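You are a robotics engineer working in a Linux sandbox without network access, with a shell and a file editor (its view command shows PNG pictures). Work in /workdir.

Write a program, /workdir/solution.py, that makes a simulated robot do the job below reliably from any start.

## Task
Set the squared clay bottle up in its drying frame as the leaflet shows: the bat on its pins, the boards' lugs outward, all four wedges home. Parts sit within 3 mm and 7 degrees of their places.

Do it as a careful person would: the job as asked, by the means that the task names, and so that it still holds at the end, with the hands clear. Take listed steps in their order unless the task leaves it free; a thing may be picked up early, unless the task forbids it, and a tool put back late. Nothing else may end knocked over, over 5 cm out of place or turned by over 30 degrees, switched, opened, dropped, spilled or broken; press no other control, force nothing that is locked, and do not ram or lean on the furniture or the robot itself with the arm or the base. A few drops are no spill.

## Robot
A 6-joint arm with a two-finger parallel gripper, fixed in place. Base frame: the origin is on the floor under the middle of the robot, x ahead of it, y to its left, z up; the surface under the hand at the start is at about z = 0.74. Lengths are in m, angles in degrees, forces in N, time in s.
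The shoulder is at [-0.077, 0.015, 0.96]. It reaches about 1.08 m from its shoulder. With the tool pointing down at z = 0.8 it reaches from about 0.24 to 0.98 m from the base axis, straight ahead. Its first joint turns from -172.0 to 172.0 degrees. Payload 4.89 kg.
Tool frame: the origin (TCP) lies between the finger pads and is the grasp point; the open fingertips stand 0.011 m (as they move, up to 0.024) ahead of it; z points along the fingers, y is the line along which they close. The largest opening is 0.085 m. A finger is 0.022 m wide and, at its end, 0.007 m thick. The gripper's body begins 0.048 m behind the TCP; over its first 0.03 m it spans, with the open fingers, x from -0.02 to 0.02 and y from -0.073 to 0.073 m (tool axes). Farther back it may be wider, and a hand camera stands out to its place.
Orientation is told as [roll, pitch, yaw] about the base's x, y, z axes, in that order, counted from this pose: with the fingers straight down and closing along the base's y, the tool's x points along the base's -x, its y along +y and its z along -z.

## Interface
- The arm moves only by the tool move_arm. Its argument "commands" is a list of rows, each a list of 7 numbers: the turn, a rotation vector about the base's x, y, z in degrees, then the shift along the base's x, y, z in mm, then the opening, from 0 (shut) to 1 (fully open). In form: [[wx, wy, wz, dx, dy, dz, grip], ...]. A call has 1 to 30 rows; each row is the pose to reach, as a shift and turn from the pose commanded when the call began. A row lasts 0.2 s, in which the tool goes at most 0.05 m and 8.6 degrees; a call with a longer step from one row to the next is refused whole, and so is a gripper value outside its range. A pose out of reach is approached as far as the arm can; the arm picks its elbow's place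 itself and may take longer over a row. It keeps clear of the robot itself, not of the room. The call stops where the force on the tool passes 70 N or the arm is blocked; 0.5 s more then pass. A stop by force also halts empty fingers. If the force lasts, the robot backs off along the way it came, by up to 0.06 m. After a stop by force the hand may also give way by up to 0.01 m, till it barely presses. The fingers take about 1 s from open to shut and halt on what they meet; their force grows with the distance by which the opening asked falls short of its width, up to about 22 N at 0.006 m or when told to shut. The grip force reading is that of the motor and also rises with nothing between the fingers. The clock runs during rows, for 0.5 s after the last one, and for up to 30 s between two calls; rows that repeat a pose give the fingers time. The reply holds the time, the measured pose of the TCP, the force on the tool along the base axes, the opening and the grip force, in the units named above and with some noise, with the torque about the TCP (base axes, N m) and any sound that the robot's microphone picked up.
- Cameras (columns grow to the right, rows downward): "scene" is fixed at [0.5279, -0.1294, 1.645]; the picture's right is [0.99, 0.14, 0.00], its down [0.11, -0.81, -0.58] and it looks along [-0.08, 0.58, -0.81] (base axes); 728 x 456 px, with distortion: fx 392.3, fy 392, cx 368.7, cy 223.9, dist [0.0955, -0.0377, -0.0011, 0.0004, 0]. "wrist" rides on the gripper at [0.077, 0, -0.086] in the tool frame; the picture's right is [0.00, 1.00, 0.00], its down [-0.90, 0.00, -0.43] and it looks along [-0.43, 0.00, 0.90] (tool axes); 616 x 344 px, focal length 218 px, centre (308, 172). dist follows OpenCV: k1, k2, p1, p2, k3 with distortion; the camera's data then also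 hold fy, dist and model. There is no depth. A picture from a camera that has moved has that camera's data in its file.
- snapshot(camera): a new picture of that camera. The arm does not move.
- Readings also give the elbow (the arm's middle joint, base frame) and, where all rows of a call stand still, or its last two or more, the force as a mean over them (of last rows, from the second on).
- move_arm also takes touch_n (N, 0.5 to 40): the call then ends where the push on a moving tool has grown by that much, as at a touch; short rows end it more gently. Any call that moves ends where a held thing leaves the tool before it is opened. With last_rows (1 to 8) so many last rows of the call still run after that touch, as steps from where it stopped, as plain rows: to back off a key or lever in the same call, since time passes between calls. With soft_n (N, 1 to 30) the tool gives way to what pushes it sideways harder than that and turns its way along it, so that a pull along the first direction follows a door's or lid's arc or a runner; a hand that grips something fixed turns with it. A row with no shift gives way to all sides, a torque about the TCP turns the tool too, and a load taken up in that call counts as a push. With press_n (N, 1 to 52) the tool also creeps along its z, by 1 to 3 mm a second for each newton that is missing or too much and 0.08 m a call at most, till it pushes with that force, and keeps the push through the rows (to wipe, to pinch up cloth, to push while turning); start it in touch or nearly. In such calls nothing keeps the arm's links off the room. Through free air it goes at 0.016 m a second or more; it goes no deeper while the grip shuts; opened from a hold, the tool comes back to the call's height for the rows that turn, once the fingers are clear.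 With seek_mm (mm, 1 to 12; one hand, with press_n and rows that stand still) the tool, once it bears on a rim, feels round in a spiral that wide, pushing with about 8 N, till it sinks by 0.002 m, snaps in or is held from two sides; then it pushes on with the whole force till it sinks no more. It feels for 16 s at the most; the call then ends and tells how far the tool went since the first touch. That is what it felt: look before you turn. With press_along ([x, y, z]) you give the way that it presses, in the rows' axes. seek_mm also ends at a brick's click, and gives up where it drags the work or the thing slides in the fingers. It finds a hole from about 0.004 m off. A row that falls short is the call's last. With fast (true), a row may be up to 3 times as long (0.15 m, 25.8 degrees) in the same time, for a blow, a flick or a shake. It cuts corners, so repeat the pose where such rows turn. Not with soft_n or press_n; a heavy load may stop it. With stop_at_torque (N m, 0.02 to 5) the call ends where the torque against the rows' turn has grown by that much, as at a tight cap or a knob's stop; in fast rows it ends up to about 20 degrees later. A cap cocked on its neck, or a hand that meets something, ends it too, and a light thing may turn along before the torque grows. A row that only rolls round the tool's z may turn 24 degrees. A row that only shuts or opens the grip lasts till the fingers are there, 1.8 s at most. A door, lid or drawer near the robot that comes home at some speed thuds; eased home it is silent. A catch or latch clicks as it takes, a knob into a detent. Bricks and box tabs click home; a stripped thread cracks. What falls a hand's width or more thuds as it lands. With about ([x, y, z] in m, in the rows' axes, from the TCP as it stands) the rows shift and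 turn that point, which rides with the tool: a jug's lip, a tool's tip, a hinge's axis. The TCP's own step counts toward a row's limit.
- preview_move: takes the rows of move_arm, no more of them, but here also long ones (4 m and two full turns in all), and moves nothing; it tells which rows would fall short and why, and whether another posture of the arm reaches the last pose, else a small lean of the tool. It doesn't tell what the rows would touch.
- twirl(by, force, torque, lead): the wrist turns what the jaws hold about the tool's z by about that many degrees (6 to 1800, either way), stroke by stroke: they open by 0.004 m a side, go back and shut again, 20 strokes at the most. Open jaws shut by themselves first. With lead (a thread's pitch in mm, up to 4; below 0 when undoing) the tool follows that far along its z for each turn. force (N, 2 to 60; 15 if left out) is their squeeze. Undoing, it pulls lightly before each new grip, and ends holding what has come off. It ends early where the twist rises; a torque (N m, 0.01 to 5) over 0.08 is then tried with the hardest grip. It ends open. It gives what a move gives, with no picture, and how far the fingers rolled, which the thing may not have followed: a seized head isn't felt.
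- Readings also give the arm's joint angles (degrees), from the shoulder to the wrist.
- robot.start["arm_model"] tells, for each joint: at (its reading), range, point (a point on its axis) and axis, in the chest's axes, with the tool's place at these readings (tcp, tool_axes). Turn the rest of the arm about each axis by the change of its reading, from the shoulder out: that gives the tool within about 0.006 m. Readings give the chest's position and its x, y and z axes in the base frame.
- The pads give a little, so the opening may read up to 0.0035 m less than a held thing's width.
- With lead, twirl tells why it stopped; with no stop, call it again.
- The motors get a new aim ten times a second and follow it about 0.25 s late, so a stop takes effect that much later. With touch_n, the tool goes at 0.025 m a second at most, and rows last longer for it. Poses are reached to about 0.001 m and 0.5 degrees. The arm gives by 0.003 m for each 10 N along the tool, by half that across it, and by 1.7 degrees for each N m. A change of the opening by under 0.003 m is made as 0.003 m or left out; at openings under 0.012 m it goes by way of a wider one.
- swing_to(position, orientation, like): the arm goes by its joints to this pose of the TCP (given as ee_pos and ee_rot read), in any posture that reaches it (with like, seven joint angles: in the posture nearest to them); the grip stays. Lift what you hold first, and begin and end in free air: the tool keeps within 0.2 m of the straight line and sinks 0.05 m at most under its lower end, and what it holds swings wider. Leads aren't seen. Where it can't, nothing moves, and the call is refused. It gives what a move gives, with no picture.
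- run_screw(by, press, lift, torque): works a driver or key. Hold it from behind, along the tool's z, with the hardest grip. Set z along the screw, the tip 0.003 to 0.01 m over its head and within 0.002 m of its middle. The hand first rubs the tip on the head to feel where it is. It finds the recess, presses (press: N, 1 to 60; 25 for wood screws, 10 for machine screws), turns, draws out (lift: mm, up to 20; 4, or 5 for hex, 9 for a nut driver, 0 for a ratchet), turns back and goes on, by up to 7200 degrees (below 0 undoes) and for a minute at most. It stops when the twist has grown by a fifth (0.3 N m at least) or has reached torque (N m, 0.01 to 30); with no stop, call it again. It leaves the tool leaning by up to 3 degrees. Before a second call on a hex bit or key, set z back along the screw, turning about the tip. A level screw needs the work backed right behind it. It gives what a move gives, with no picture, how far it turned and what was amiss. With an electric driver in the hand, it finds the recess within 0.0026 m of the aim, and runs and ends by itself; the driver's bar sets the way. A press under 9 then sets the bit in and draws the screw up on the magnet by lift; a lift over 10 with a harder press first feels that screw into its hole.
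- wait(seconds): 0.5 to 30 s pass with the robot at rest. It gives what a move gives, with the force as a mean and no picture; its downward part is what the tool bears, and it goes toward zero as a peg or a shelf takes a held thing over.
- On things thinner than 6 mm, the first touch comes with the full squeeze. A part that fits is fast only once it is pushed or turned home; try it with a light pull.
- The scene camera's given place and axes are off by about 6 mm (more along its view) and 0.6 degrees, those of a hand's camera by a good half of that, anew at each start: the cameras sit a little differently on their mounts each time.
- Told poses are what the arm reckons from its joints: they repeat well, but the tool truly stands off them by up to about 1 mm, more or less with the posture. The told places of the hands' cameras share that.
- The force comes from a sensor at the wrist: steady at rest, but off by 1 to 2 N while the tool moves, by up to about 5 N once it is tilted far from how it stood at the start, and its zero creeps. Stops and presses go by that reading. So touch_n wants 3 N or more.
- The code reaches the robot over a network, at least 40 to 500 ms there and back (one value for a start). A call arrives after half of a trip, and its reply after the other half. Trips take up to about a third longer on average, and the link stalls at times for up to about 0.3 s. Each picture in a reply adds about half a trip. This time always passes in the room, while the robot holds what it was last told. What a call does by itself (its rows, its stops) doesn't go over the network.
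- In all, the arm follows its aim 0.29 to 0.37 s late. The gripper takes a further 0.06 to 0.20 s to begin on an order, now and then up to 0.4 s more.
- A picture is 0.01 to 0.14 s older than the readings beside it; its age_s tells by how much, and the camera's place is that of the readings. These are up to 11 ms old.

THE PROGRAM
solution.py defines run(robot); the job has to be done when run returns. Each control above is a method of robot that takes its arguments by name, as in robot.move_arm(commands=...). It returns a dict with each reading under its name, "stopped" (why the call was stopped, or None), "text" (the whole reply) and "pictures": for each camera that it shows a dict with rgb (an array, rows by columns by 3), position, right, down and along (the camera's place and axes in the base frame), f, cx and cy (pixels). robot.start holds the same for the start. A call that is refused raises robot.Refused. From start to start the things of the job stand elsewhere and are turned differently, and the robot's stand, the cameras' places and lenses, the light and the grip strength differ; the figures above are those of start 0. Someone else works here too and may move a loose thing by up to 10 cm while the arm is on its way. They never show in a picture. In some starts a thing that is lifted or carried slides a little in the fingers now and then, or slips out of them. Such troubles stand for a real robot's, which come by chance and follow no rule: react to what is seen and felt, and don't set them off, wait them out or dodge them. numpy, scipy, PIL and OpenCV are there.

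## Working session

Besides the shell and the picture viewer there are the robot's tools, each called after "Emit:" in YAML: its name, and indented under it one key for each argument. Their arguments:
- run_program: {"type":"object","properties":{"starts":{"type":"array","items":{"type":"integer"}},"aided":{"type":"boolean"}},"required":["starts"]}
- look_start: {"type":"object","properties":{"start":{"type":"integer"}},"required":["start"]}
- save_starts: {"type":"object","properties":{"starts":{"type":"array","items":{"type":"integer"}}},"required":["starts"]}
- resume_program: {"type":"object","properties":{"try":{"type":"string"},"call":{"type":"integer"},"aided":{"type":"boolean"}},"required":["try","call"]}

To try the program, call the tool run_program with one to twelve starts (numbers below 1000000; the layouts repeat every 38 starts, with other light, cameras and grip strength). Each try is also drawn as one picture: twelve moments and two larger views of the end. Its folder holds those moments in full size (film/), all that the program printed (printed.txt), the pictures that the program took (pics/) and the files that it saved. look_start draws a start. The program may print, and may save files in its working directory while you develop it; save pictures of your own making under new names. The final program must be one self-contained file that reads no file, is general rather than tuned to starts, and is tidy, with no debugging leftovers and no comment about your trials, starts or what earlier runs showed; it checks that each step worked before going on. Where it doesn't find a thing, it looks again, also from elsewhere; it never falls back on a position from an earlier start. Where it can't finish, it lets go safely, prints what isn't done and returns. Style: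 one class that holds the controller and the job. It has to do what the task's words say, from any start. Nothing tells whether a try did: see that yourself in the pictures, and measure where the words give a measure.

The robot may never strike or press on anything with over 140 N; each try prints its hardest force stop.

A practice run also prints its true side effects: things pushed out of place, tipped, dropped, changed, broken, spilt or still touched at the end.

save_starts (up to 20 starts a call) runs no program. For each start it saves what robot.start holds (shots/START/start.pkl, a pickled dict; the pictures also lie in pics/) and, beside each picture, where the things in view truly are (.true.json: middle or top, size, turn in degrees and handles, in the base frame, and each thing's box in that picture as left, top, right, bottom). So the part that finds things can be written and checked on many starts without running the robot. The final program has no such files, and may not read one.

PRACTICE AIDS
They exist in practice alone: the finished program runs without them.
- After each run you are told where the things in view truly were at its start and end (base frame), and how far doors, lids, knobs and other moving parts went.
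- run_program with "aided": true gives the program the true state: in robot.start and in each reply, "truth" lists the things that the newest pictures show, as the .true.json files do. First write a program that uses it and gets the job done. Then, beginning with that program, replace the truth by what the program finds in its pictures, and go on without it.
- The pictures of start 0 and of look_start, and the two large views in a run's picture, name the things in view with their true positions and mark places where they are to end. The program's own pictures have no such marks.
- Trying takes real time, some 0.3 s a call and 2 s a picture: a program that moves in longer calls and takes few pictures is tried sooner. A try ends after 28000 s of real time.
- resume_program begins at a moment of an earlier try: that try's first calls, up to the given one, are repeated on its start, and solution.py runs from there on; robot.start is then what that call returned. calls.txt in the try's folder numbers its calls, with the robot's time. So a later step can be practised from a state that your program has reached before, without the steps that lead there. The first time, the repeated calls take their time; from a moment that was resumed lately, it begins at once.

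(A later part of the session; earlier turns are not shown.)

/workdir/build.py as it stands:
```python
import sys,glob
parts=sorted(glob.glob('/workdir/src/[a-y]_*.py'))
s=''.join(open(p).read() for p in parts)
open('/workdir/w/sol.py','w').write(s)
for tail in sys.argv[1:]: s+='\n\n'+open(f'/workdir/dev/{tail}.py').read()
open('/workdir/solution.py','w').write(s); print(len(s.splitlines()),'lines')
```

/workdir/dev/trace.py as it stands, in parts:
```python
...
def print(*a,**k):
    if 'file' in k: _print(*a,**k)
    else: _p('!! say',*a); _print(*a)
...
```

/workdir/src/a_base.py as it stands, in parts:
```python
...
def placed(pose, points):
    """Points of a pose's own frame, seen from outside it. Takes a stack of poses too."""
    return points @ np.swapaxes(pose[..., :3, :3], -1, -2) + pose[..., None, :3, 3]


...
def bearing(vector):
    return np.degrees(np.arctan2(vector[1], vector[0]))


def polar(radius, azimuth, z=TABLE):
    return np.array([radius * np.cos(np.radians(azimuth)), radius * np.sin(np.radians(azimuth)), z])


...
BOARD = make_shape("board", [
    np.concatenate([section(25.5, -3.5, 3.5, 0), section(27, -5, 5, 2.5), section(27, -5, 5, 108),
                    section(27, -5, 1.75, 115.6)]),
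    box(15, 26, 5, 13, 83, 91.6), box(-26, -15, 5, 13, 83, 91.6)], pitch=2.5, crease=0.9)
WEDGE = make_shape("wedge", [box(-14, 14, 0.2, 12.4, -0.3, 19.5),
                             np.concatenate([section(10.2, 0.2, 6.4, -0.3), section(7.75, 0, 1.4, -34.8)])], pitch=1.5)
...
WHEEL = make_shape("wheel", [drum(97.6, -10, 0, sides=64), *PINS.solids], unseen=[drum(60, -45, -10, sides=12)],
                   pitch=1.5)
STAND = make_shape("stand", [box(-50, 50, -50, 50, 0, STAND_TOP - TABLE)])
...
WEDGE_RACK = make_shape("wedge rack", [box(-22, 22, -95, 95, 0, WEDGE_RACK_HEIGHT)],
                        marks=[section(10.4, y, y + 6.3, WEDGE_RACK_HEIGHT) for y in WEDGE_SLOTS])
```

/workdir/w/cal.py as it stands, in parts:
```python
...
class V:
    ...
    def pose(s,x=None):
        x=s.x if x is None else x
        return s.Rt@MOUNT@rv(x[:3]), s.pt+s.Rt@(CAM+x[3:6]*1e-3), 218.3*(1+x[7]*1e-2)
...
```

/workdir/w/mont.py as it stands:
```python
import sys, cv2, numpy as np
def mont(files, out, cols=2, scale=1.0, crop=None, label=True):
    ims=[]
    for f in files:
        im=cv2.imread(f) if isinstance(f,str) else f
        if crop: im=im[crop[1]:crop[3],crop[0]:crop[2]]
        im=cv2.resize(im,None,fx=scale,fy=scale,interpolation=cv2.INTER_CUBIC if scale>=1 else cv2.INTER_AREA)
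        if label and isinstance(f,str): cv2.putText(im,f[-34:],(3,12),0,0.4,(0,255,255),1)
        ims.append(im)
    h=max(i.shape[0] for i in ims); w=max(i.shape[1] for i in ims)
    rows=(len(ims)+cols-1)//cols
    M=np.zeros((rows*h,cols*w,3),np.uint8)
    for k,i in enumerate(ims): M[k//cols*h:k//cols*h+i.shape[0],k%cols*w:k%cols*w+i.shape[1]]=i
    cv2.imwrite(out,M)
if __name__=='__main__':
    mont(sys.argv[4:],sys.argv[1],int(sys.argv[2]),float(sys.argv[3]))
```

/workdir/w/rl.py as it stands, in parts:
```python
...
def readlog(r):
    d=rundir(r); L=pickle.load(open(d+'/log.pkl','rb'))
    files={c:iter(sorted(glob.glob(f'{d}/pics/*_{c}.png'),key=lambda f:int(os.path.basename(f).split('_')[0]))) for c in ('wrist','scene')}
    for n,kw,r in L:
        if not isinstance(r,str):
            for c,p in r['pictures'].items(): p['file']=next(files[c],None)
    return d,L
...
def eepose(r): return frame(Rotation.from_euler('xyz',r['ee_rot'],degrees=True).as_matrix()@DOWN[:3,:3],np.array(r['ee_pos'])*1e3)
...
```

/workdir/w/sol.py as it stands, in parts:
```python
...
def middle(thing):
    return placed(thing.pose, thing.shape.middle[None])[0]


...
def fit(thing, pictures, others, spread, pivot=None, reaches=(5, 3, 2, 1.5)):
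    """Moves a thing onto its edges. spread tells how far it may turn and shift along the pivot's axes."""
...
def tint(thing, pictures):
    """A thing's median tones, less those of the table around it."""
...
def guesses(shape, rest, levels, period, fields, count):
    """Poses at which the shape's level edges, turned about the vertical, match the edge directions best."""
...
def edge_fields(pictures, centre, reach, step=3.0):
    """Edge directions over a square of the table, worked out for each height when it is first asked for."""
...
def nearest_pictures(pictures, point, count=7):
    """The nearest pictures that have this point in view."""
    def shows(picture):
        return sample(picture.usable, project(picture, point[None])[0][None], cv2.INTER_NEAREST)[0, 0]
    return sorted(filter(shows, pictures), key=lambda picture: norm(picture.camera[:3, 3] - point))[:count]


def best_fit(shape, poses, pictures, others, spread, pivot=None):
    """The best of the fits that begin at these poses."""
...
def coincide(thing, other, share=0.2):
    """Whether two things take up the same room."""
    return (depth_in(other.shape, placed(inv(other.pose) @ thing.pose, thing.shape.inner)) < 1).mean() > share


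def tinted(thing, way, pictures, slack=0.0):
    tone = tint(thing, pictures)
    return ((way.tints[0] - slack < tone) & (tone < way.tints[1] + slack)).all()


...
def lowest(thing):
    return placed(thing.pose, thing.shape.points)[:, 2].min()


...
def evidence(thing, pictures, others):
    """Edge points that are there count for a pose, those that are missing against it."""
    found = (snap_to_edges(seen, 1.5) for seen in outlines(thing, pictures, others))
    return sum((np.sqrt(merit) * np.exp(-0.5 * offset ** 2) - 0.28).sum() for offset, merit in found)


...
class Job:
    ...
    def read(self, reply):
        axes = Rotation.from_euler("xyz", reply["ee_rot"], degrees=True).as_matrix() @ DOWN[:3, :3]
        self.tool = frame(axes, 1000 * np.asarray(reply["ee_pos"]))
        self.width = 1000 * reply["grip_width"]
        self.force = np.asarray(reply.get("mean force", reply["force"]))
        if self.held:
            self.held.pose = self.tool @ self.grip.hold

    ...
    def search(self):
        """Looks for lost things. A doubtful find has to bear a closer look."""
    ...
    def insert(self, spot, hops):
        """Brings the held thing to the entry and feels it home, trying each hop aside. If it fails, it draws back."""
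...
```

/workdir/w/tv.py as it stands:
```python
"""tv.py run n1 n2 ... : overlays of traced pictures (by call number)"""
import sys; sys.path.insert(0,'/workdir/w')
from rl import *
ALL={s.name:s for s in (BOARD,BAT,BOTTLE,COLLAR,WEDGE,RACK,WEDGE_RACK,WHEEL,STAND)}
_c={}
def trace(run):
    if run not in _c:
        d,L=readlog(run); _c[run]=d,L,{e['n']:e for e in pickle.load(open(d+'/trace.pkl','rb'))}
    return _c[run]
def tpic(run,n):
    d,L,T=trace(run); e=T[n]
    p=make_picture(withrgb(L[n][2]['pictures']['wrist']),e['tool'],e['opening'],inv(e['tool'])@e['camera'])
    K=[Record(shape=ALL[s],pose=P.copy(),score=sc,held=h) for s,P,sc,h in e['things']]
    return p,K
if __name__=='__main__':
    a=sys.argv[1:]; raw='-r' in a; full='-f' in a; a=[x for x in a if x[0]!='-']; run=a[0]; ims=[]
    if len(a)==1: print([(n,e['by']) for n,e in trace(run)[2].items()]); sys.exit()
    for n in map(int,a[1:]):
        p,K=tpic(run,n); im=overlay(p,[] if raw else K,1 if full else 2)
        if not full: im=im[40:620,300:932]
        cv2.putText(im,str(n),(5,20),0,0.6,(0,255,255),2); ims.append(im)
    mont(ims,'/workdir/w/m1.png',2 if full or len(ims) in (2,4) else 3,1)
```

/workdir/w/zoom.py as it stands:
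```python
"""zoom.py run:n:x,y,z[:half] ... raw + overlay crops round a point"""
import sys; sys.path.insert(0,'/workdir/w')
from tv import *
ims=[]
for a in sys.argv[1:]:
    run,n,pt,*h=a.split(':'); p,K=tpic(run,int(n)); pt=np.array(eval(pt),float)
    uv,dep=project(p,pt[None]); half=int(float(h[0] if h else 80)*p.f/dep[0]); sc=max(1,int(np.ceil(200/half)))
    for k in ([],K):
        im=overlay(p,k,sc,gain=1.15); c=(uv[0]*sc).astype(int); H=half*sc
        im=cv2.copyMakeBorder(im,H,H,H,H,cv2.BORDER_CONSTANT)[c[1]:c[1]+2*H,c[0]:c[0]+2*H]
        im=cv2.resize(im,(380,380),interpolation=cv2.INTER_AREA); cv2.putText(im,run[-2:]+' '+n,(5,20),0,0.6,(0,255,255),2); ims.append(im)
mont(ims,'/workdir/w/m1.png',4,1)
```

View /workdir/runs/027_start441/film.png

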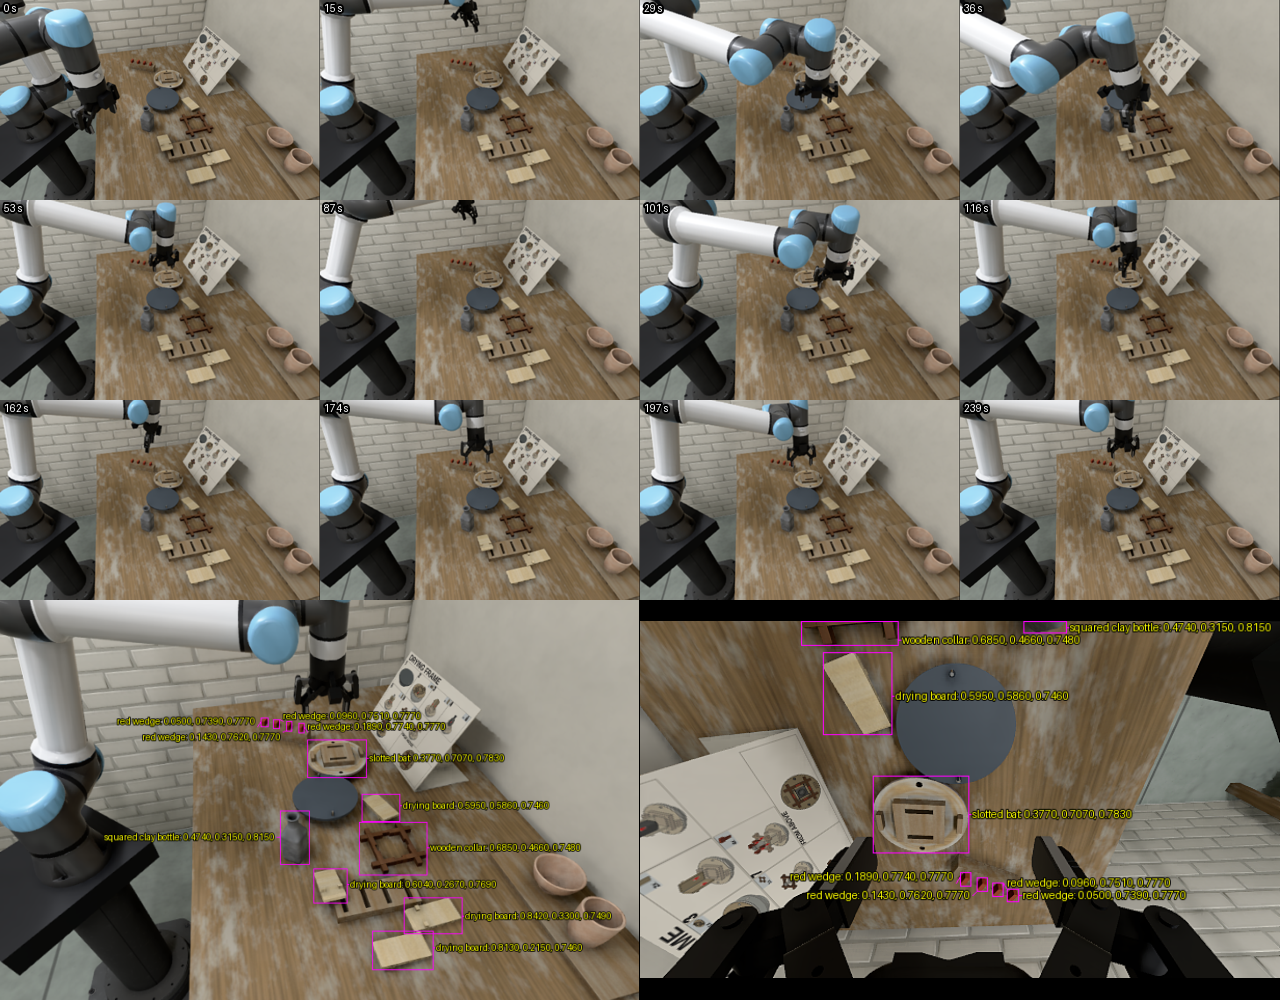

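```bash
cd /workdir && python w/zoom.py 027_start441:16:842,330,749:110 027_start441:47:842,330,749:110 027_start441:45:842,330,749:110 027_start441:67:842,330,749:110; ls runs | grep start23; head -1 runs/*_start23/trace.txt
```

```text
024_start23
027_start239
[27 t54] found wheel[445, 516, 769] 0.56 L0 t0, bat[377, 706, 783] 0.70 L0 t0, bottle[473, 315, 815] 0.55 L0 t0, collar[684, 466, 748] 0.66 L0 t0, board rack[712, 297, 753] 0.67 L0 t0, board[842, 330, 749] 0.70 L166 t90, board[812, 215, 746] 0.70 L127 t84, board[594, 586, 746] 0.67 L197 t84, board[604, 267, 770] 0.63 L48 t68~, wedge[50, 739, 776] 0.53 L13 t0, wedge[96, 751, 776] 0.43 L12 t0, wedge[142, 762, 776] 0.47 L11 t0, wedge[189, 774, 776] 0.41 L9 t0, stand[377, 706, 755] 0.00 L0 t0, wedge rack[125, 758, 761] 0.45 L0 t0 | missing []
```

View /workdir/w/m1.png

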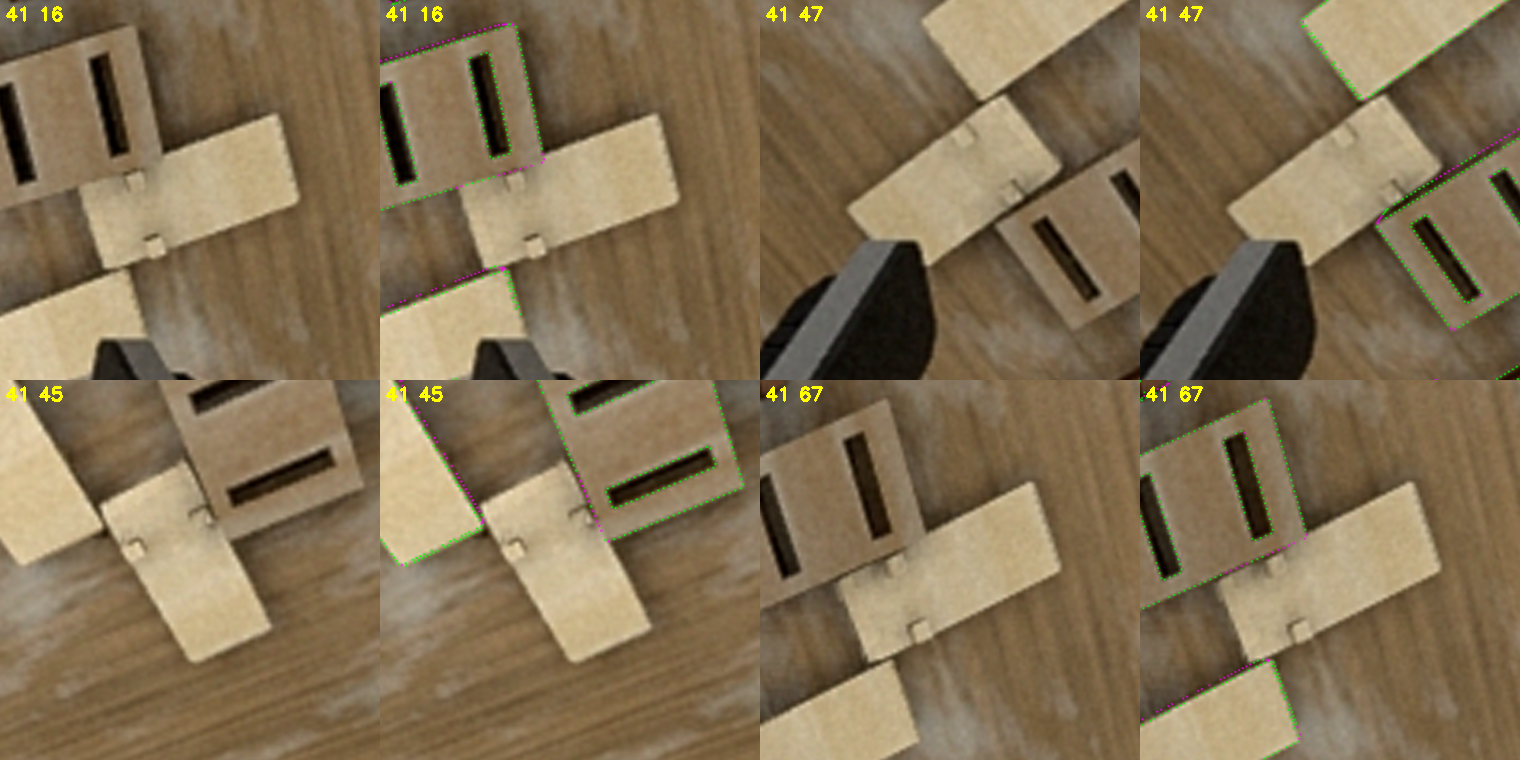

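```bash
cd /workdir && python build.py log trace && cat > w/t_miss.py <<'E'
import sys; sys.path.insert(0,'/workdir/w')
from tv import *
run=sys.argv[1]; pt=np.array(eval(sys.argv[2]),float); n1=int(sys.argv[3]); shape=ALL[sys.argv[4]]
d,L,T=trace(run)
ns=[n for n in T if 3<n<=n1]; P=[tpic(run,n)[0] for n in ns]; K=tpic(run,ns[-1])[1]
w=[k for k in K if k.shape is WHEEL][0]
F=edge_fields(P,polar(700,bearing(middle(w))-8),640)
K0=[k for k in K if k.shape not in (BOARD,WEDGE,STAND,WEDGE_RACK)] if 0 else [k for k in K if k.shape.name not in ('board','wedge','stand','wedge rack')]
for way in shape.rests:
    if not way.usual: continue
    G=guesses(shape,way.pose,way.levels,way.period,F,40)
    for i,g in enumerate(G):
        t=Record(shape=shape,pose=g)
        if norm((middle(t)-pt)[:2])<40:
            near=nearest_pictures(P,middle(t)); b=best_fit(shape,[g@v for v in way.variants],near,K0,way.spread)
            print(way.levels,i,middle(t).round(),'tint',tint(t,near),tinted(t,way,near,.06),'fit',middle(b).round(),'%.2f'%b.score,tint(b,near),tinted(b,way,near),lowest(b),[k.shape.name for k in K if coincide(b,k)])
for k in K:
    if k.shape is shape: print(middle(k).round(),tint(k,nearest_pictures(P,middle(k))))
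E
python w/t_miss.py 027_start441 842,330,749 28 board
```

```text
1957 lines
[753] 0 [841. 328. 746.] tint [ 0.47 -0.06  0.11] True fit [842. 329. 741.] 0.70 [ 0.47 -0.07  0.11] True 730.549746532336 []
[753] 5 [817. 301. 746.] tint [ 0.36 -0.06  0.1 ] True fit [821. 305. 742.] 0.39 [ 0.37 -0.06  0.1 ] True 733.0042519326481 []
[772] 1 [829. 325. 765.] tint [ 0.49 -0.07  0.12] True fit [842. 329. 741.] 0.70 [ 0.47 -0.07  0.11] True 730.5488017723625 []
[595. 585. 746.] [ 0.58 -0.05  0.08]
[812. 214. 746.] [ 0.42 -0.05  0.07]
[604. 266. 770.] [ 0.47 -0.06  0.1 ]
```

```bash
cd /workdir && cat > w/t_wrack.py <<'E'
"""evidence for the modelled wedge rack against its flipped twin: in the survey and in each close look"""
import sys,re; sys.path.insert(0,'/workdir/w')
from tv import *
import tv
def lead(rack,P,K,spread=(0.1,0.1,1,1,0.3,0.5)):
    O=[k for k in K if k is not rack]; e=[]
    for flip in WEDGE.flips:
        t=Record(shape=WEDGE_RACK,pose=rack.pose@flip); fit(t,P,O,spread,reaches=(2.5,1.5)); e.append(evidence(t,P,O))
    return e
for d in sorted(glob.glob('/workdir/runs/02[2-9]_start*')):
    if not os.path.exists(d+'/trace.pkl'): continue
    run=d; tv._c.clear(); _,L,T=trace(run); txt=open(d+'/trace.txt').read().split('\n')
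    n1=int(re.match(r'\[(\d+)',txt[0])[1])
    ns=[n for n in T if 3<n<=n1]; P=[tpic(run,n)[0] for n in ns]; K=tpic(run,ns[-1])[1]
    R=[k for k in K if k.shape is WEDGE_RACK]
    if not R: print(d,'no rack'); continue
    e=lead(R[0],nearest_pictures(P,middle(R[0])),K); o=['survey %4.0f of %4.0f'%(e[0]-e[1],e[0])]
    for l in [l for l in txt if re.search(r'refit True wedge\[[-\d]+, [-\d]+, 77',l)][:3]:
        n=int(re.match(r'\[(\d+)',l)[1]); ns=[m for m in T if m<=n][-2:]; P=[tpic(run,m)[0] for m in ns]; K=tpic(run,ns[-1])[1]
        R=[k for k in K if k.shape is WEDGE_RACK]
        if R: e=lead(R[0],P,K); o.append('| %4.0f of %4.0f'%(e[0]-e[1],e[0]))
    print(os.path.basename(d),*o,flush=True)
E
python w/t_wrack.py
```

```text
023_start0 survey   31 of  223 |   25 of  143 |   55 of  199 |   42 of  224
023_start13 survey   32 of  248 |   40 of  158 |   75 of  210 |   73 of  229
023_start15 survey    4 of  197 |   56 of  155 |   66 of  183 |   82 of  213
023_start18 survey   59 of  105 |   32 of   86 |   59 of  162 |  100 of  195
023_start22 survey   50 of  344 |   36 of  178 |   64 of  208 |   77 of  241
023_start7 survey   87 of  159 |   29 of  123 |   75 of  172 |   74 of  191
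024_start23 survey  204 of  336 |   52 of  196 |   54 of  182 |   76 of  218
024_start25 survey   61 of  295 |   38 of  161 |   71 of  220 |   96 of  256
024_start26 survey   12 of  226 |   40 of  165 |   60 of  189 |   73 of  232
024_start27 survey   82 of  220 |   38 of  122 |   61 of  163 |   58 of  162
024_start28 survey   28 of  206 |   18 of  118 |   45 of  147 |   67 of  198
024_start7 survey   84 of  152 |   24 of  129 |   77 of  179 |   74 of  183
025_start29 survey   53 of  333 |   32 of  174 |   57 of  205 |   75 of  232
025_start31 survey   26 of  371 |   29 of  156 |   59 of  217 |   92 of  271
025_start32 survey   60 of  248
025_start33 survey   69 of  311 |   41 of  114 |   69 of  173 |   74 of  190
025_start34 survey   92 of  256 |   32 of  132 |   73 of  175 |   77 of  195
025_start35 survey   23 of  326
026_start26 survey    3 of  235 |   36 of  158 |   66 of  197 |   75 of  229
026_start28 survey   29 of  212 |   24 of  118 |   51 of  145 |   72 of  204
026_start32 survey   64 of  229 |   32 of  143 |   53 of  210 |   79 of  247
026_start35 survey   40 of  339 |   35 of  163 |   69 of  197 |   72 of  248
026_start36 survey   48 of  323 |   34 of  160 |   68 of  227 |   79 of  247
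026_start37 survey  152 of  250 |   57 of  151 |   67 of  192 |  103 of  244
027_start138 survey   84 of  370 |   38 of  132 |   54 of  206 |   70 of  245
027_start239 survey  -11 of  248 |  -35 of  127 |  -54 of   99 |  -58 of  102
027_start340 survey   57 of  398 |   49 of  180 |   64 of  199 |   82 of  242
027_start441 survey  139 of  236
027_start542 survey   91 of  310 |   34 of  167 |   68 of  196 |   84 of  236
027_start643 survey   12 of  268 |   31 of  149 |   69 of  190 |   74 of  241
```

```bash
cd /workdir && grep -n -i -E 'stop|force' runs/027_start643/calls.txt | grep -v touch | head; sed -n 1,3p runs/027_start643/calls.txt | cut -c1-200; grep -n -B22 -A22 'something hangs' runs/027_start643/trace.txt | cut -c1-200
```

```text
1 1.5 s move_arm
2 4.9 s move_arm
3 5.3 s snapshot
79-[247 t608] refit False board[383, 932, 771] 0.38 L0 t91~ moved (0.0 0.0 0.0 | 0.0 0.0 0.0)
80-[251 t616]   !! views 2 of 4
81-[251 t616] found board[360, 996, 781] 0.54 L27 t113~ | missing []
82-[255 t653] refit False board[360, 996, 781] 0.54 L27 t113~ moved (0.0 0.0 0.0 | -0.0 -0.0 0.0)
83-[281 t714] found board[388, 938, 765] 0.43 L4 t89~ | missing []
84-[286 t756] refit False board[388, 938, 765] 0.43 L4 t89~ moved (0.0 0.0 0.0 | 0.0 -0.0 0.0)
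85-[312 t819] found board[769, 63, 749] 0.59 L25 t90 | missing []
86-[312 t819] ===== board 3
87-[318 t865] refit True board[769, 62, 749] 0.61 L116 t90 moved (0.0 -0.1 0.5 | 0.0 -0.1 0.0)
88-[318 t865] take board cost 5.4 to board rack grasp (0.0 18.8 100.1 | 100.8 100.8 -41.8) out 1
89-[322 t878]   there 0.72 n238 of 0.61 
90-[324 t884]   there 0.75 n200 of 0.61 
91-[328 t893]   weight 0.60 
92-[336 t908]   hold same 0.56 slid 0.59 (-0.1 -0.4 -0.1 | -0.6 0.1 -0.4) chg (0.4 -0.1 -0.1 | -0.0 -0.2 0.1) w54.0 
93-[338 t912]   kept 0.78 of 134 
94-[340 t919]   insert board rack 1 True short 0.0 
95-[342 t923] ===== board 3
96-[347 t934] refit True board[740, 310, 806] 0.54 L53 t0 moved (-0.4 -0.1 0.4 | -0.0 0.0 -0.4)
97-[347 t934] take board cost 3.9 to bat grasp (0.0 14.1 112.9 | 117.6 117.6 -18.6) out 1
98-[350 t940]   there 0.54 n178 of 0.54 
99-[352 t945]   there 0.57 n178 of 0.54 
100-[356 t954]   weight 2.42 !!
101:[359 t965] !! say Trying again: something hangs on the board.
102-[359 t965] ===== board 3
103-[364 t976] refit True board[740, 309, 806] 0.53 L55 t0 moved (0.0 0.2 -0.0 | 0.0 -0.1 -0.1)
104-[364 t976] take board cost 3.9 to bat grasp (0.0 14.1 112.9 | 117.6 117.6 -18.6) out 1
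105-[367 t981]   there 0.53 n178 of 0.53 
106-[369 t987]   there 0.53 n178 of 0.53 
107-[373 t996]   weight 1.71 !!
108-[380 t1008]   hold same 0.43 slid 0.73 (-0.0 0.9 -3.3 | 0.2 -0.0 -0.5) chg (0.3 1.1 -3.5 | 0.3 -0.1 0.3) w54.0 !! SLID
109-[382 t1012]   kept 0.86 of 187 
110-[384 t1019]   insert bat 1 True short 0.9 
111-[390 t1031] confirm bat 0.1d/1.1 s0.67  
112-[390 t1031] confirm board 3 0.2d/0.6 s0.50  
113-[390 t1031] ===== board 4
114-[396 t1049] refit True board[374, 179, 746] 0.60 L161 t84 moved (0.4 0.1 -0.2 | -0.0 -0.3 0.0)
115-[396 t1049] take board cost 8.0 to board rack grasp (0.0 -12.7 46.4 | -87.3 -87.3 -55.6) out 1
116-[399 t1058]   there 0.86 n162 of 0.60 
117-[401 t1064]   there 0.78 n139 of 0.60 
118-[405 t1073]   weight 0.64 
119-[413 t1090]   hold same 0.73 slid 0.73 (0.1 -0.1 0.1 | 0.0 -0.0 -0.1) chg (0.3 -0.1 0.1 | 0.0 -0.4 0.1) w54.0 
120-[415 t1094]   kept 0.95 of 106 
121-[417 t1101]   insert board rack 1 True short 0.6 
122-[419 t1105] ===== board 4
123-[425 t1120] refit True board[672, 242, 806] 0.58 L61 t0 moved (-0.5 -0.3 0.4 | 0.0 -0.0 -0.5)
```

```bash
cd /workdir && sed -n 1p runs/027_start643/trace.txt; sed -n 66,86p runs/027_start643/trace.txt | cut -c1-200; python - <<'E'
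import sys; sys.path.insert(0,'/workdir/w')
from rl import *
d,L=readlog('027_start643')
for i,(n,kw,r) in enumerate(L):
    if isinstance(r,str): print(i,r); continue
    if n=='move_arm' and (r['stopped'] and 'touch' not in r['stopped'] or norm(r['force'])>20): print(i,r['t'],r['stopped'],r['ee_pos'],r['force'],{k:v for k,v in kw.items() if k!='commands'},len(kw['commands']))
E
```

```text
[27 t59] found wheel[409, 481, 769] 0.57 L0 t0, bat[286, 648, 783] 0.68 Linf t0, bottle[387, 320, 815] 0.55 Linf t0, collar[602, 504, 748] 0.62 Linf t0, board rack[688, 259, 753] 0.75 Linf t0, board[552, 298, 746] 0.71 L217 t84, board[374, 179, 746] 0.67 L178 t84, board[768, 393, 746] 0.61 L144 t84, board[362, 1042, 821] 0.30 L0 t12~, wedge[171, 831, 776] 0.41 L20 t0, wedge[145, 792, 776] 0.41 L15 t0, wedge[198, 871, 776] 0.40 L24 t0, wedge[118, 751, 776] 0.38 L0 t0, stand[286, 648, 755] 0.00 L0 t0, wedge rack[161, 816, 762] 0.50 L0 t0 | missing []
[224 t547]   kept 0.59 of 153 
[226 t552]   insert bat 1 True short 0.7 
[232 t565] confirm bat 0.1d/0.8 s0.68  
[232 t565] confirm bottle 0.2d/0.5 s0.48  
[232 t565] ===== board 3
[237 t577] refit True board[353, 1046, 834] 0.32 L1 t159~ moved (-2.3 1.8 127.0 | -22.6 164.9 -5.7)
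[239 t581]   !! views 1 of 3
[239 t581] refit False board[353, 1046, 834] 0.32 L1 t159~ moved (-0.0 0.0 -0.0 | 0.0 -0.0 -0.0)
[239 t581] !! lose board[353, 1046, 834] 0.32 L1 t159~
[239 t581] !! say Trying again: a board is not where it was.
[239 t581] !! search [ 353. 1046.  770.]
[243 t587]   !! views 2 of 3
[243 t587] found board[383, 932, 771] 0.38 L0 t91~ | missing []
[247 t608] refit False board[383, 932, 771] 0.38 L0 t91~ moved (0.0 0.0 0.0 | 0.0 0.0 0.0)
[251 t616]   !! views 2 of 4
[251 t616] found board[360, 996, 781] 0.54 L27 t113~ | missing []
[255 t653] refit False board[360, 996, 781] 0.54 L27 t113~ moved (0.0 0.0 0.0 | -0.0 -0.0 0.0)
[281 t714] found board[388, 938, 765] 0.43 L4 t89~ | missing []
[286 t756] refit False board[388, 938, 765] 0.43 L4 t89~ moved (0.0 0.0 0.0 | 0.0 -0.0 0.0)
[312 t819] found board[769, 63, 749] 0.59 L25 t90 | missing []
[312 t819] ===== board 3
51 136.1 stopped in row 19: the force on the tool changed by as much as was asked; the commanded pose now lies on the row's line, as far along as the tool got [0.4093, 0.4816, 0.8251] [0.9, -0.1, -1.8] {'touch_n': 4.0} 19
85 222.7 stopped in row 22: the force on the tool changed by as much as was asked; the commanded pose now lies on the row's line, as far along as the tool got [0.734, 0.3039, 0.8476] [0.0, 0.4, 0.1] {'touch_n': 4.0} 22
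112 281.0 stopped in row 23: the force on the tool changed by as much as was asked; the commanded pose now lies on the row's line, as far along as the tool got [0.4361, 0.5096, 0.9087] [-0.5, -0.2, 0.3] {'touch_n': 4.0} 23
146 362.6 stopped in row 21: the force on the tool changed by as much as was asked; the commanded pose now lies on the row's line, as far along as the tool got [0.6602, 0.2296, 0.8431] [0.9, -0.3, -0.1] {'touch_n': 4.0} 23
176 434.7 stopped in row 22: the force on the tool changed by as much as was asked; the commanded pose now lies on the row's line, as far along as the tool got [0.3756, 0.516, 0.9118] [0.3, 0.1, 0.1] {'touch_n': 4.0} 22
195 479.8 stopped in row 3: the held thing left the tool; the commanded pose is now the measured one [0.3874, 0.3204, 0.9329] [0.1, 0.0, -0.7] {} 3
226 551.5 stopped in row 6: the force on the tool changed by as much as was asked; the commanded pose now lies on the row's line, as far along as the tool got [0.41, 0.482, 0.959] [-0.1, -0.5, -2.4] {'touch_n': 4.0} 7
340 918.9 stopped in row 23: the force on the tool changed by as much as was asked; the commanded pose now lies on the row's line, as far along as the tool got [0.729, 0.2988, 0.8474] [1.7, 0.4, 0.5] {'touch_n': 4.0} 23
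384 1018.9 stopped in row 21: the force on the tool changed by as much as was asked; the commanded pose now lies on the row's line, as far along as the tool got [0.3761, 0.4484, 0.9108] [-0.4, 0.2, 0.1] {'touch_n': 4.0} 23
417 1101.2 stopped in row 22: the force on the tool changed by as much as was asked; the commanded pose now lies on the row's line, as far along as the tool got [0.6593, 0.2295, 0.795] [1.4, 0.7, -0.7] {'touch_n': 4.0} 23
448 1176.5 stopped in row 22: the force on the tool changed by as much as was asked; the commanded pose now lies on the row's line, as far along as the tool got [0.4436, 0.4487, 0.9077] [0.7, 0.0, 1.3] {'touch_n': 4.0} 23
481 1258.3 stopped in row 28: the force on the tool changed by as much as was asked; the commanded pose now lies on the row's line, as far along as the tool got [0.49, 0.4684, 0.9114] [0.8, 0.0, 0.9] {'touch_n': 4.0} 28
515 1334.9 stopped in row 5: the force on the tool changed by as much as was asked; the commanded pose now lies on the row's line, as far along as the tool got [0.3726, 0.5191, 0.93] [-0.6, 0.2, 0.7] {'touch_n': 4.0} 5
549 1411.5 stopped in row 4: the force on the tool changed by as much as was asked; the commanded pose now lies on the row's line, as far along as the tool got [0.3735, 0.4454, 0.9301] [0.2, 0.6, 0.9] {'touch_n': 4.0} 5
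571 1464.3 stopped in row 18: the held thing left the tool; the commanded pose is now the measured one [0.4174, 0.6942, 1.0363] [-0.1, 0.3, -0.1] {} 20
605 1548.0 stopped in row 4: the force on the tool changed by as much as was asked; the commanded pose now lies on the row's line, as far along as the tool got [0.4474, 0.4464, 0.9296] [0.7, 0.5, 0.8] {'touch_n': 4.0} 5
624 1604.7 stopped in row 7: the force on the tool changed by as much as was asked; the commanded pose now lies on the row's line, as far along as the tool got [0.4278, 0.6061, 0.778] [0.9, 0.3, 1.9] {'touch_n': 4.0} 7
647 1678.2 stopped in row 6: the force on the tool changed by as much as was asked; the commanded pose now lies on the row's line, as far along as the tool got [0.4703, 0.5844, 0.7779] [-0.3, -0.2, 1.1] {'touch_n': 4.0} 6
670 1747.4 stopped in row 5: the force on the tool changed by as much as was asked; the commanded pose now lies on the row's line, as far along as the tool got [0.4713, 0.5898, 0.7778] [0.0, 0.0, 1.5] {'touch_n': 4.0} 6
671 1749.7 stopped in row 7: the force on the tool passed its limit at 70 N (the readings are from after the stop); the commanded pose is now the measured one [0.4687, 0.6112, 0.7778] [0.1, 0.9, -0.4] {'touch_n': 25.0} 22
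691 1805.5 stopped in row 6: the force on the tool changed by as much as was asked; the commanded pose now lies on the row's line, as far along as the tool got [0.4541, 0.602, 0.778] [0.5, 0.7, 2.2] {'touch_n': 4.0} 6
716 1882.4 stopped in row 6: the force on the tool changed by as much as was asked; the commanded pose now lies on the row's line, as far along as the tool got [0.4603, 0.6077, 0.7779] [0.6, 0.6, 1.1] {'touch_n': 4.0} 6
737 1945.6 stopped in row 7: the force on the tool changed by as much as was asked; the commanded pose now lies on the row's line, as far along as the tool got [0.462, 0.6183, 0.7781] [-0.3, 1.3, 1.2] {'touch_n': 4.0} 7
774 2035.7 stopped in row 7: the force on the tool changed by as much as was asked; the commanded pose now lies on the row's line, as far along as the tool got [0.1018, 0.7261, 0.8405] [1.7, 0.0, 0.3] {'touch_n': 4.0} 30
797 2092.2 stopped in row 20: the held thing left the tool; the commanded pose is now the measured one [0.2347, 0.6964, 0.9918] [0.3, 0.7, -0.7] {} 20
862 2250.6 stopped in row 5: the force on the tool changed by as much as was asked; the commanded pose now lies on the row's line, as far along as the tool got [0.4473, 0.5196, 0.9295] [0.3, 0.0, 1.3] {'touch_n': 4.0} 5
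```

```bash
cd /workdir && awk -F'[][ ]' '$2>=555 && $2<=870' runs/027_start643/trace.txt | cut -c1-220
```

```text
[555 t1423] confirm bat 0.1d/0.8 s0.63  
[555 t1423] confirm collar 0.3d/0.8 s0.67  
[555 t1423] confirm wedge 2 0.0d/0.1 s0.58  
[555 t1423] ===== wedge 3
[561 t1438] refit True wedge[171, 831, 776] 0.57 L33 t0 moved (0.7 0.2 -0.1 | -0.0 -0.0 0.5)
[561 t1438] take wedge cost 5.4 to collar grasp (0.0 13.0 27.5 | 127.3 127.3 0.0) out 1
[564 t1445]   there 0.63 n99 of 0.57 
[566 t1451]   there 0.59 n99 of 0.57 
[570 t1460]   weight 0.25 
[571 t1464] !! lose wedge[416, 701, 1001] 0.57 L33 t1
[571 t1464] !! say Trying again: the wedge slipped out of the fingers.
[571 t1464] !! search [416. 701. 770.]
[577 t1478] found wedge[439, 588, 746] 0.56 L41 t90 | missing []
[577 t1478] ===== wedge 3
[583 t1496] refit True wedge[197, 871, 776] 0.56 L38 t0 moved (0.7 0.2 -0.0 | -0.0 0.0 0.8)
[583 t1496] take wedge cost 5.4 to collar grasp (0.0 13.0 27.5 | 127.3 127.3 0.0) out 1
[586 t1503]   there 0.71 n99 of 0.56 
[588 t1509]   there 0.61 n99 of 0.56 
[592 t1518]   weight 1.08 
[600 t1533]   hold same 0.67 slid 0.67 (0.0 -0.3 -0.3 | -0.1 -0.0 -0.1) chg (0.1 0.0 -0.0 | -0.0 -0.3 0.1) w28.0 
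[602 t1537]   kept 0.87 of 72 
[605 t1548]   insert collar 1 True short 1.4 
[612 t1564] confirm bat 0.0d/1.0 s0.65  
[612 t1564] confirm collar 0.4d/0.5 s0.67  
[612 t1564] confirm wedge 3 0.0d/0.4 s0.60  
[612 t1564] ===== wedge 4
[618 t1580] refit True wedge[439, 588, 746] 0.58 L69 t90 moved (0.0 -0.1 -0.0 | 0.0 -0.0 -0.0)
[618 t1580] !! make room wedge[439, 588, 746] 0.58 L69 t90
[618 t1580] !! drag wedge[439, 588, 746] 0.58 L69 t90 [216. -79.   0.] (427.9 606.5 778.4 | 99.5 118.6 -26.7)
[622 t1597]   there 0.74 n193 of 0.58 
[628 t1619] !! lose wedge[439, 588, 746] 0.58 L69 t90
[628 t1619] !! dragged [640. 552. 826.] [ 0.8 -0.1 -0.1]
[628 t1619] !! search [590. 533. 770.]
[634 t1633] found wedge[482, 573, 746] 0.59 L52 t90 | missing []
[634 t1633] ===== wedge 4
[640 t1650] refit True wedge[482, 572, 746] 0.56 L51 t90 moved (0.2 -0.0 -0.9 | -0.0 0.4 -0.0)
[640 t1650] !! make room wedge[482, 572, 746] 0.56 L51 t90
[640 t1650] !! drag wedge[482, 572, 746] 0.56 L51 t90 [-21. 118.   0.] (470.8 584.3 778.2 | 129.9 109.0 -17.1)
[645 t1670]   there 0.67 n197 of 0.56 
[650 t1687] !! lose wedge[482, 572, 746] 0.56 L51 t90
[650 t1687] !! dragged [452. 715. 831.] [0.5 0.2 0. ]
[650 t1687] !! search [468. 655. 770.]
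[657 t1703] found wedge[481, 578, 746] 0.60 L39 t90 | missing []
[657 t1703] ===== wedge 4
[663 t1720] refit True wedge[482, 578, 746] 0.60 L65 t90 moved (-0.2 -0.0 -0.9 | 0.0 0.1 -0.0)
[663 t1720] !! make room wedge[482, 578, 746] 0.60 L65 t90
[663 t1720] !! drag wedge[482, 578, 746] 0.60 L65 t90 [-21. 118.   0.] (471.3 589.9 778.1 | 129.9 109.0 -17.1)
[668 t1740]   there 0.68 n197 of 0.60 
[671 t1750]   feel (25.0, 6.0) left 98.5 !!
[673 t1753] !! lose wedge[482, 578, 746] 0.60 L65 t90
[673 t1753] !! dragged [470. 623. 833.] [ 0.8  0.6 -0.5]
[673 t1753] !! search [467. 660. 770.]
[680 t1769] found wedge[479, 592, 746] 0.62 L45 t90 | missing []
[680 t1769] ===== wedge 4
[686 t1786] refit True wedge[479, 592, 746] 0.60 L130 t90 moved (0.1 -0.0 -0.4 | 0.0 -0.0 -0.0)
[686 t1786] !! make room wedge[479, 592, 746] 0.60 L130 t90
[686 t1786] !! drag wedge[479, 592, 746] 0.60 L130 t90 [-115.  199.    0.] (454.5 601.7 778.1 | 173.3 30.5 -22.8)
[689 t1798]   there 0.63 n213 of 0.60 
[695 t1820] !! lose wedge[479, 592, 746] 0.60 L130 t90
[695 t1820] !! dragged [351. 806. 831.] [ 0.4  1.1 -0.8]
[695 t1820] !! search [399. 731. 770.]
[703 t1841] found wedge[476, 604, 746] 0.65 L39 t90 | missing []
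[703 t1841] ===== wedge 4
[709 t1858] refit True wedge[476, 604, 746] 0.60 L74 t90 moved (0.1 -0.1 -0.4 | 0.0 -0.5 -0.0)
[709 t1858] !! make room wedge[476, 604, 746] 0.60 L74 t90
[709 t1858] !! drag wedge[476, 604, 746] 0.60 L74 t90 [-85. 147.   0.] (460.5 607.2 778.1 | 129.9 109.0 -17.1)
[714 t1875]   there 0.75 n197 of 0.60 
[719 t1894] !! lose wedge[476, 604, 746] 0.60 L74 t90
[719 t1894] !! dragged [377. 767. 831.] [0.4 1.3 0. ]
[719 t1894] !! search [416. 707. 770.]
[726 t1910] found wedge[477, 615, 746] 0.61 L45 t90 | missing []
[726 t1910] ===== wedge 4
[731 t1924] refit True wedge[477, 615, 746] 0.65 L93 t90 moved (0.2 -0.0 0.0 | -0.0 0.1 0.0)
[731 t1924] !! make room wedge[477, 615, 746] 0.65 L93 t90
[731 t1924] !! drag wedge[477, 615, 746] 0.65 L93 t90 [-85. 147.   0.] (461.7 618.2 778.1 | 129.9 109.0 -17.1)
[735 t1938]   there 0.71 n197 of 0.65 
[740 t1957] !! lose wedge[477, 615, 746] 0.65 L93 t90
[740 t1957] !! dragged [378. 778. 831.] [0.1 0.7 0.3]
[740 t1957] !! search [418. 718. 770.]
[747 t1973] found wedge[460, 649, 746] 0.58 L37 t90 | missing []
[747 t1973] ===== wedge 4
[753 t1991] refit True wedge[460, 649, 746] 0.62 L74 t90 moved (0.0 -0.1 0.0 | 0.0 -0.2 -0.0)
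[753 t1991] take wedge cost 11.8 to wedge rack grasp (0.0 27.7 23.9 | 87.3 87.3 -55.6) out 1
[756 t1998]   there 0.74 n120 of 0.62 
[758 t2003]   there 0.67 n138 of 0.62 
[762 t2012]   weight -0.06 
[770 t2027]   hold same 0.63 slid 0.77 (0.0 -3.5 -0.3 | 1.9 0.2 0.2) chg (0.4 -3.5 -0.5 | 1.9 -0.7 0.5) w28.0 !! SLID
[772 t2031]   kept 0.99 of 111 
[772 t2031]   anchor 0.34 n115 0.1d/0.2 !!
[774 t2036]   feel () left 33.7 !!
[775 t2037]   insert wedge rack 1 False short 65.4 !!
[777 t2041]   kept 0.95 of 109 
[780 t2051]   insert wedge rack 1 True short -3.7 
[782 t2055] ===== wedge 4
[787 t2065] refit True wedge[118, 751, 776] 0.58 L39 t0 moved (-0.3 0.2 -3.8 | -0.0 0.1 -0.2)
[787 t2065] take wedge cost 7.7 to collar grasp (0.0 13.0 27.5 | 127.3 -127.3 0.0) out 1
[790 t2073]   there 0.73 n88 of 0.58 
[792 t2078]   there 0.69 n85 of 0.58 
[796 t2087]   weight 1.32 !!
[797 t2092] !! lose wedge[241, 696, 956] 0.58 L39 t0
[797 t2092] !! say Trying again: the wedge slipped out of the fingers.
[797 t2092] !! search [241. 696. 770.]
[804 t2109] found wedge[152, 678, 746] 0.56 L48 t90 | missing []
[804 t2109] ===== wedge 4
[810 t2127] refit True wedge[153, 678, 746] 0.62 L115 t90 moved (0.0 -0.2 -0.2 | 0.0 -0.0 -0.0)
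[810 t2127] take wedge cost 10.5 to wedge rack grasp (0.0 26.2 30.6 | 100.8 100.8 -41.8) out 1
[813 t2135]   there 0.69 n151 of 0.62 
[815 t2141]   there 0.64 n145 of 0.62 
[819 t2150]   weight 1.09 
[827 t2164]   hold same 0.66 slid 0.75 (0.0 -3.0 -1.0 | 1.1 0.1 0.1) chg (0.2 -3.0 -1.2 | 1.1 0.0 0.5) w28.0 !! SLID
[829 t2168]   kept 0.98 of 96 
[832 t2179]   insert wedge rack 1 True short -5.0 
[834 t2182] ===== wedge 4
[839 t2193] refit True wedge[116, 748, 776] 0.58 L39 t0 moved (0.3 3.5 -3.8 | -0.0 0.1 -0.1)
[839 t2193] take wedge cost 7.6 to collar grasp (0.0 13.0 27.5 | 127.3 -127.3 0.0) out 1
[842 t2200]   there 0.72 n88 of 0.58 
[844 t2206]   there 0.66 n86 of 0.58 
[848 t2214]   weight 0.93 
[857 t2236]   hold same 0.58 slid 0.74 (-0.0 0.5 -1.9 | 0.2 -0.1 0.0) chg (-0.2 0.4 -2.1 | 0.2 -0.0 -0.3) w28.0 !! SLID
[859 t2240]   kept 0.63 of 96 
[862 t2251]   insert collar 1 True short -0.8 
[868 t2263] confirm bat 0.0d/0.9 s0.65  
[868 t2263] confirm collar 0.4d/0.2 s0.66  
[868 t2263] confirm wedge 4 0.0d/0.5 s0.62  
```

```bash
cd /workdir && python - <<'E'
import sys; sys.path.insert(0,'/workdir/w')
from tv import *
d,L,T=trace('027_start643')
for a,b in ((622,628),(645,650),(668,673),(689,695),(714,719),(735,740)):
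    p,K=tpic('027_start643',a); w=[k for k in K if k.shape is WEDGE and middle(k)[2]<760][0]
    print('wedge',middle(w).round(),'axes x',w.pose[:3,0],'y',w.pose[:3,1],'z',w.pose[:3,2])
    for i in range(a+1,b):
        n,kw,r=L[i]
        if n=='move_arm':
            t=eepose(r); tips=placed(t,np.array([[-11,0,23.9],[11,0,23.9]])); 
            print('  ',i,len(kw['commands']),kw.get('touch_n'),'F',r['force'],'tips in wedge',placed(inv(w.pose),tips).round(1).tolist(),'z',tips[:,2].round(1),(r['stopped'] or '')[:18])
E
python w/zoom.py 027_start643:622:439,588,746:60 027_start643:645:482,572,746:60 027_start643:668:482,578,746:60 027_start643:689:479,592,746:60
```

```text
wedge [439. 588. 746.] axes x [-0.42 -0.91 -0.  ] y [-0.  0.  1.] z [-0.91  0.42 -0.  ]
   623 20 4.0 F [1.2, 0.6, 0.0] tips in wedge [[6.1, 27.4, -2.4], [-9.4, 16.4, 8.7]] z [767.3 756.3] 
   624 7 4.0 F [0.9, 0.3, 1.9] tips in wedge [[6.0, 22.9, -2.0], [-9.6, 11.9, 9.0]] z [762.8 751.8] stopped in row 7: 
   625 30 25.0 F [-0.1, 0.5, -0.7] tips in wedge [[-9.2, 21.4, -172.1], [-24.8, 10.3, -161.2]] z [761.3 750.2] 
   626 10 25.0 F [0.1, 0.6, 0.0] tips in wedge [[-14.7, 20.8, -231.1], [-30.3, 9.7, -220.1]] z [760.7 749.6] 
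   627 2 None F [0.8, 0.3, 0.2] tips in wedge [[-14.8, 27.5, -231.3], [-30.4, 16.4, -220.3]] z [767.4 756.3] 
wedge [482. 572. 746.] axes x [-0.43 -0.9  -0.  ] y [ 0. -0.  1.] z [-0.9   0.43  0.  ]
   646 21 4.0 F [0.2, 0.5, 1.1] tips in wedge [[10.4, 21.7, 3.8], [-10.1, 16.0, 9.3]] z [761.7 756. ] 
   647 6 4.0 F [-0.3, -0.2, 1.1] tips in wedge [[10.6, 17.7, 3.9], [-9.9, 12.0, 9.5]] z [757.7 752. ] stopped in row 6: 
   648 22 25.0 F [0.8, 0.2, -0.2] tips in wedge [[-87.5, 15.7, 72.6], [-108.0, 10.0, 78.1]] z [755.7 750. ] 
   649 2 None F [0.6, 0.7, -0.3] tips in wedge [[-87.8, 22.9, 72.3], [-108.3, 17.2, 77.8]] z [762.9 757.2] 
wedge [482. 578. 746.] axes x [-0.48 -0.88 -0.  ] y [-0. -0.  1.] z [-0.88  0.48 -0.  ]
   669 20 4.0 F [0.4, 1.0, 0.6] tips in wedge [[10.1, 21.9, 2.1], [-10.0, 16.2, 8.9]] z [761.8 756.2] 
   670 6 4.0 F [0.0, 0.0, 1.5] tips in wedge [[10.1, 17.6, 2.1], [-10.0, 11.9, 8.9]] z [757.5 751.9] stopped in row 5: 
   671 22 25.0 F [0.1, 0.9, -0.4] tips in wedge [[-7.4, 17.6, 14.6], [-27.6, 11.9, 21.4]] z [757.5 751.9] stopped in row 7: 
   672 2 None F [0.3, -0.1, -0.1] tips in wedge [[-7.2, 24.7, 15.2], [-27.3, 19.0, 22.0]] z [764.6 759. ] 
wedge [479. 592. 746.] axes x [-0.49 -0.87 -0.  ] y [ 0. -0.  1.] z [-0.87  0.49  0.  ]
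   690 21 4.0 F [0.1, 0.1, 0.7] tips in wedge [[15.4, 21.3, 29.9], [-0.6, 15.6, 16.0]] z [761.3 755.6] 
   691 6 4.0 F [0.5, 0.7, 2.2] tips in wedge [[16.1, 17.8, 30.3], [0.0, 12.1, 16.4]] z [757.8 752.1] stopped in row 6: 
   692 30 25.0 F [0.5, 0.4, 0.2] tips in wedge [[-70.9, 15.8, 177.0], [-87.0, 10.1, 163.1]] z [755.7 750.1] 
   693 10 25.0 F [0.4, 0.7, 0.2] tips in wedge [[-101.7, 15.7, 227.9], [-117.7, 10.0, 214.0]] z [755.6 750. ] 
   694 2 None F [0.7, 0.7, 0.0] tips in wedge [[-101.6, 22.8, 227.8], [-117.7, 17.1, 213.9]] z [762.7 757.1] 
wedge [476. 604. 746.] axes x [-0.48 -0.88 -0.  ] y [-0. -0.  1.] z [-0.88  0.48 -0.  ]
   715 20 4.0 F [0.4, 0.3, 0.5] tips in wedge [[20.4, 21.7, 2.4], [0.2, 16.0, 9.2]] z [761.6 756. ] 
   716 6 4.0 F [0.6, 0.6, 1.1] tips in wedge [[19.8, 17.7, 2.6], [-0.3, 12.0, 9.4]] z [757.7 752. ] stopped in row 6: 
   717 30 25.0 F [0.7, 0.4, 0.1] tips in wedge [[-68.5, 15.4, 147.9], [-88.7, 9.6, 154.6]] z [755.3 749.6] 
   718 2 None F [0.7, 1.2, 0.0] tips in wedge [[-68.2, 22.5, 147.8], [-88.4, 16.7, 154.6]] z [762.4 756.7] 
wedge [477. 615. 746.] axes x [-0.47 -0.88  0.  ] y [ 0. -0.  1.] z [-0.88  0.47  0.  ]
   736 20 4.0 F [0.0, 0.9, 0.6] tips in wedge [[20.2, 22.1, 2.3], [-0.0, 16.4, 8.8]] z [762.1 756.4] 
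   737 7 4.0 F [-0.3, 1.3, 1.2] tips in wedge [[20.0, 17.9, 2.2], [-0.2, 12.2, 8.7]] z [757.9 752.2] stopped in row 7: 
   738 30 25.0 F [0.2, 0.6, 0.4] tips in wedge [[-69.1, 15.0, 146.8], [-89.3, 9.3, 153.4]] z [755.  749.3] 
   739 2 None F [0.1, 0.7, 0.2] tips in wedge [[-69.1, 22.3, 147.1], [-89.3, 16.6, 153.6]] z [762.3 756.6] 
```

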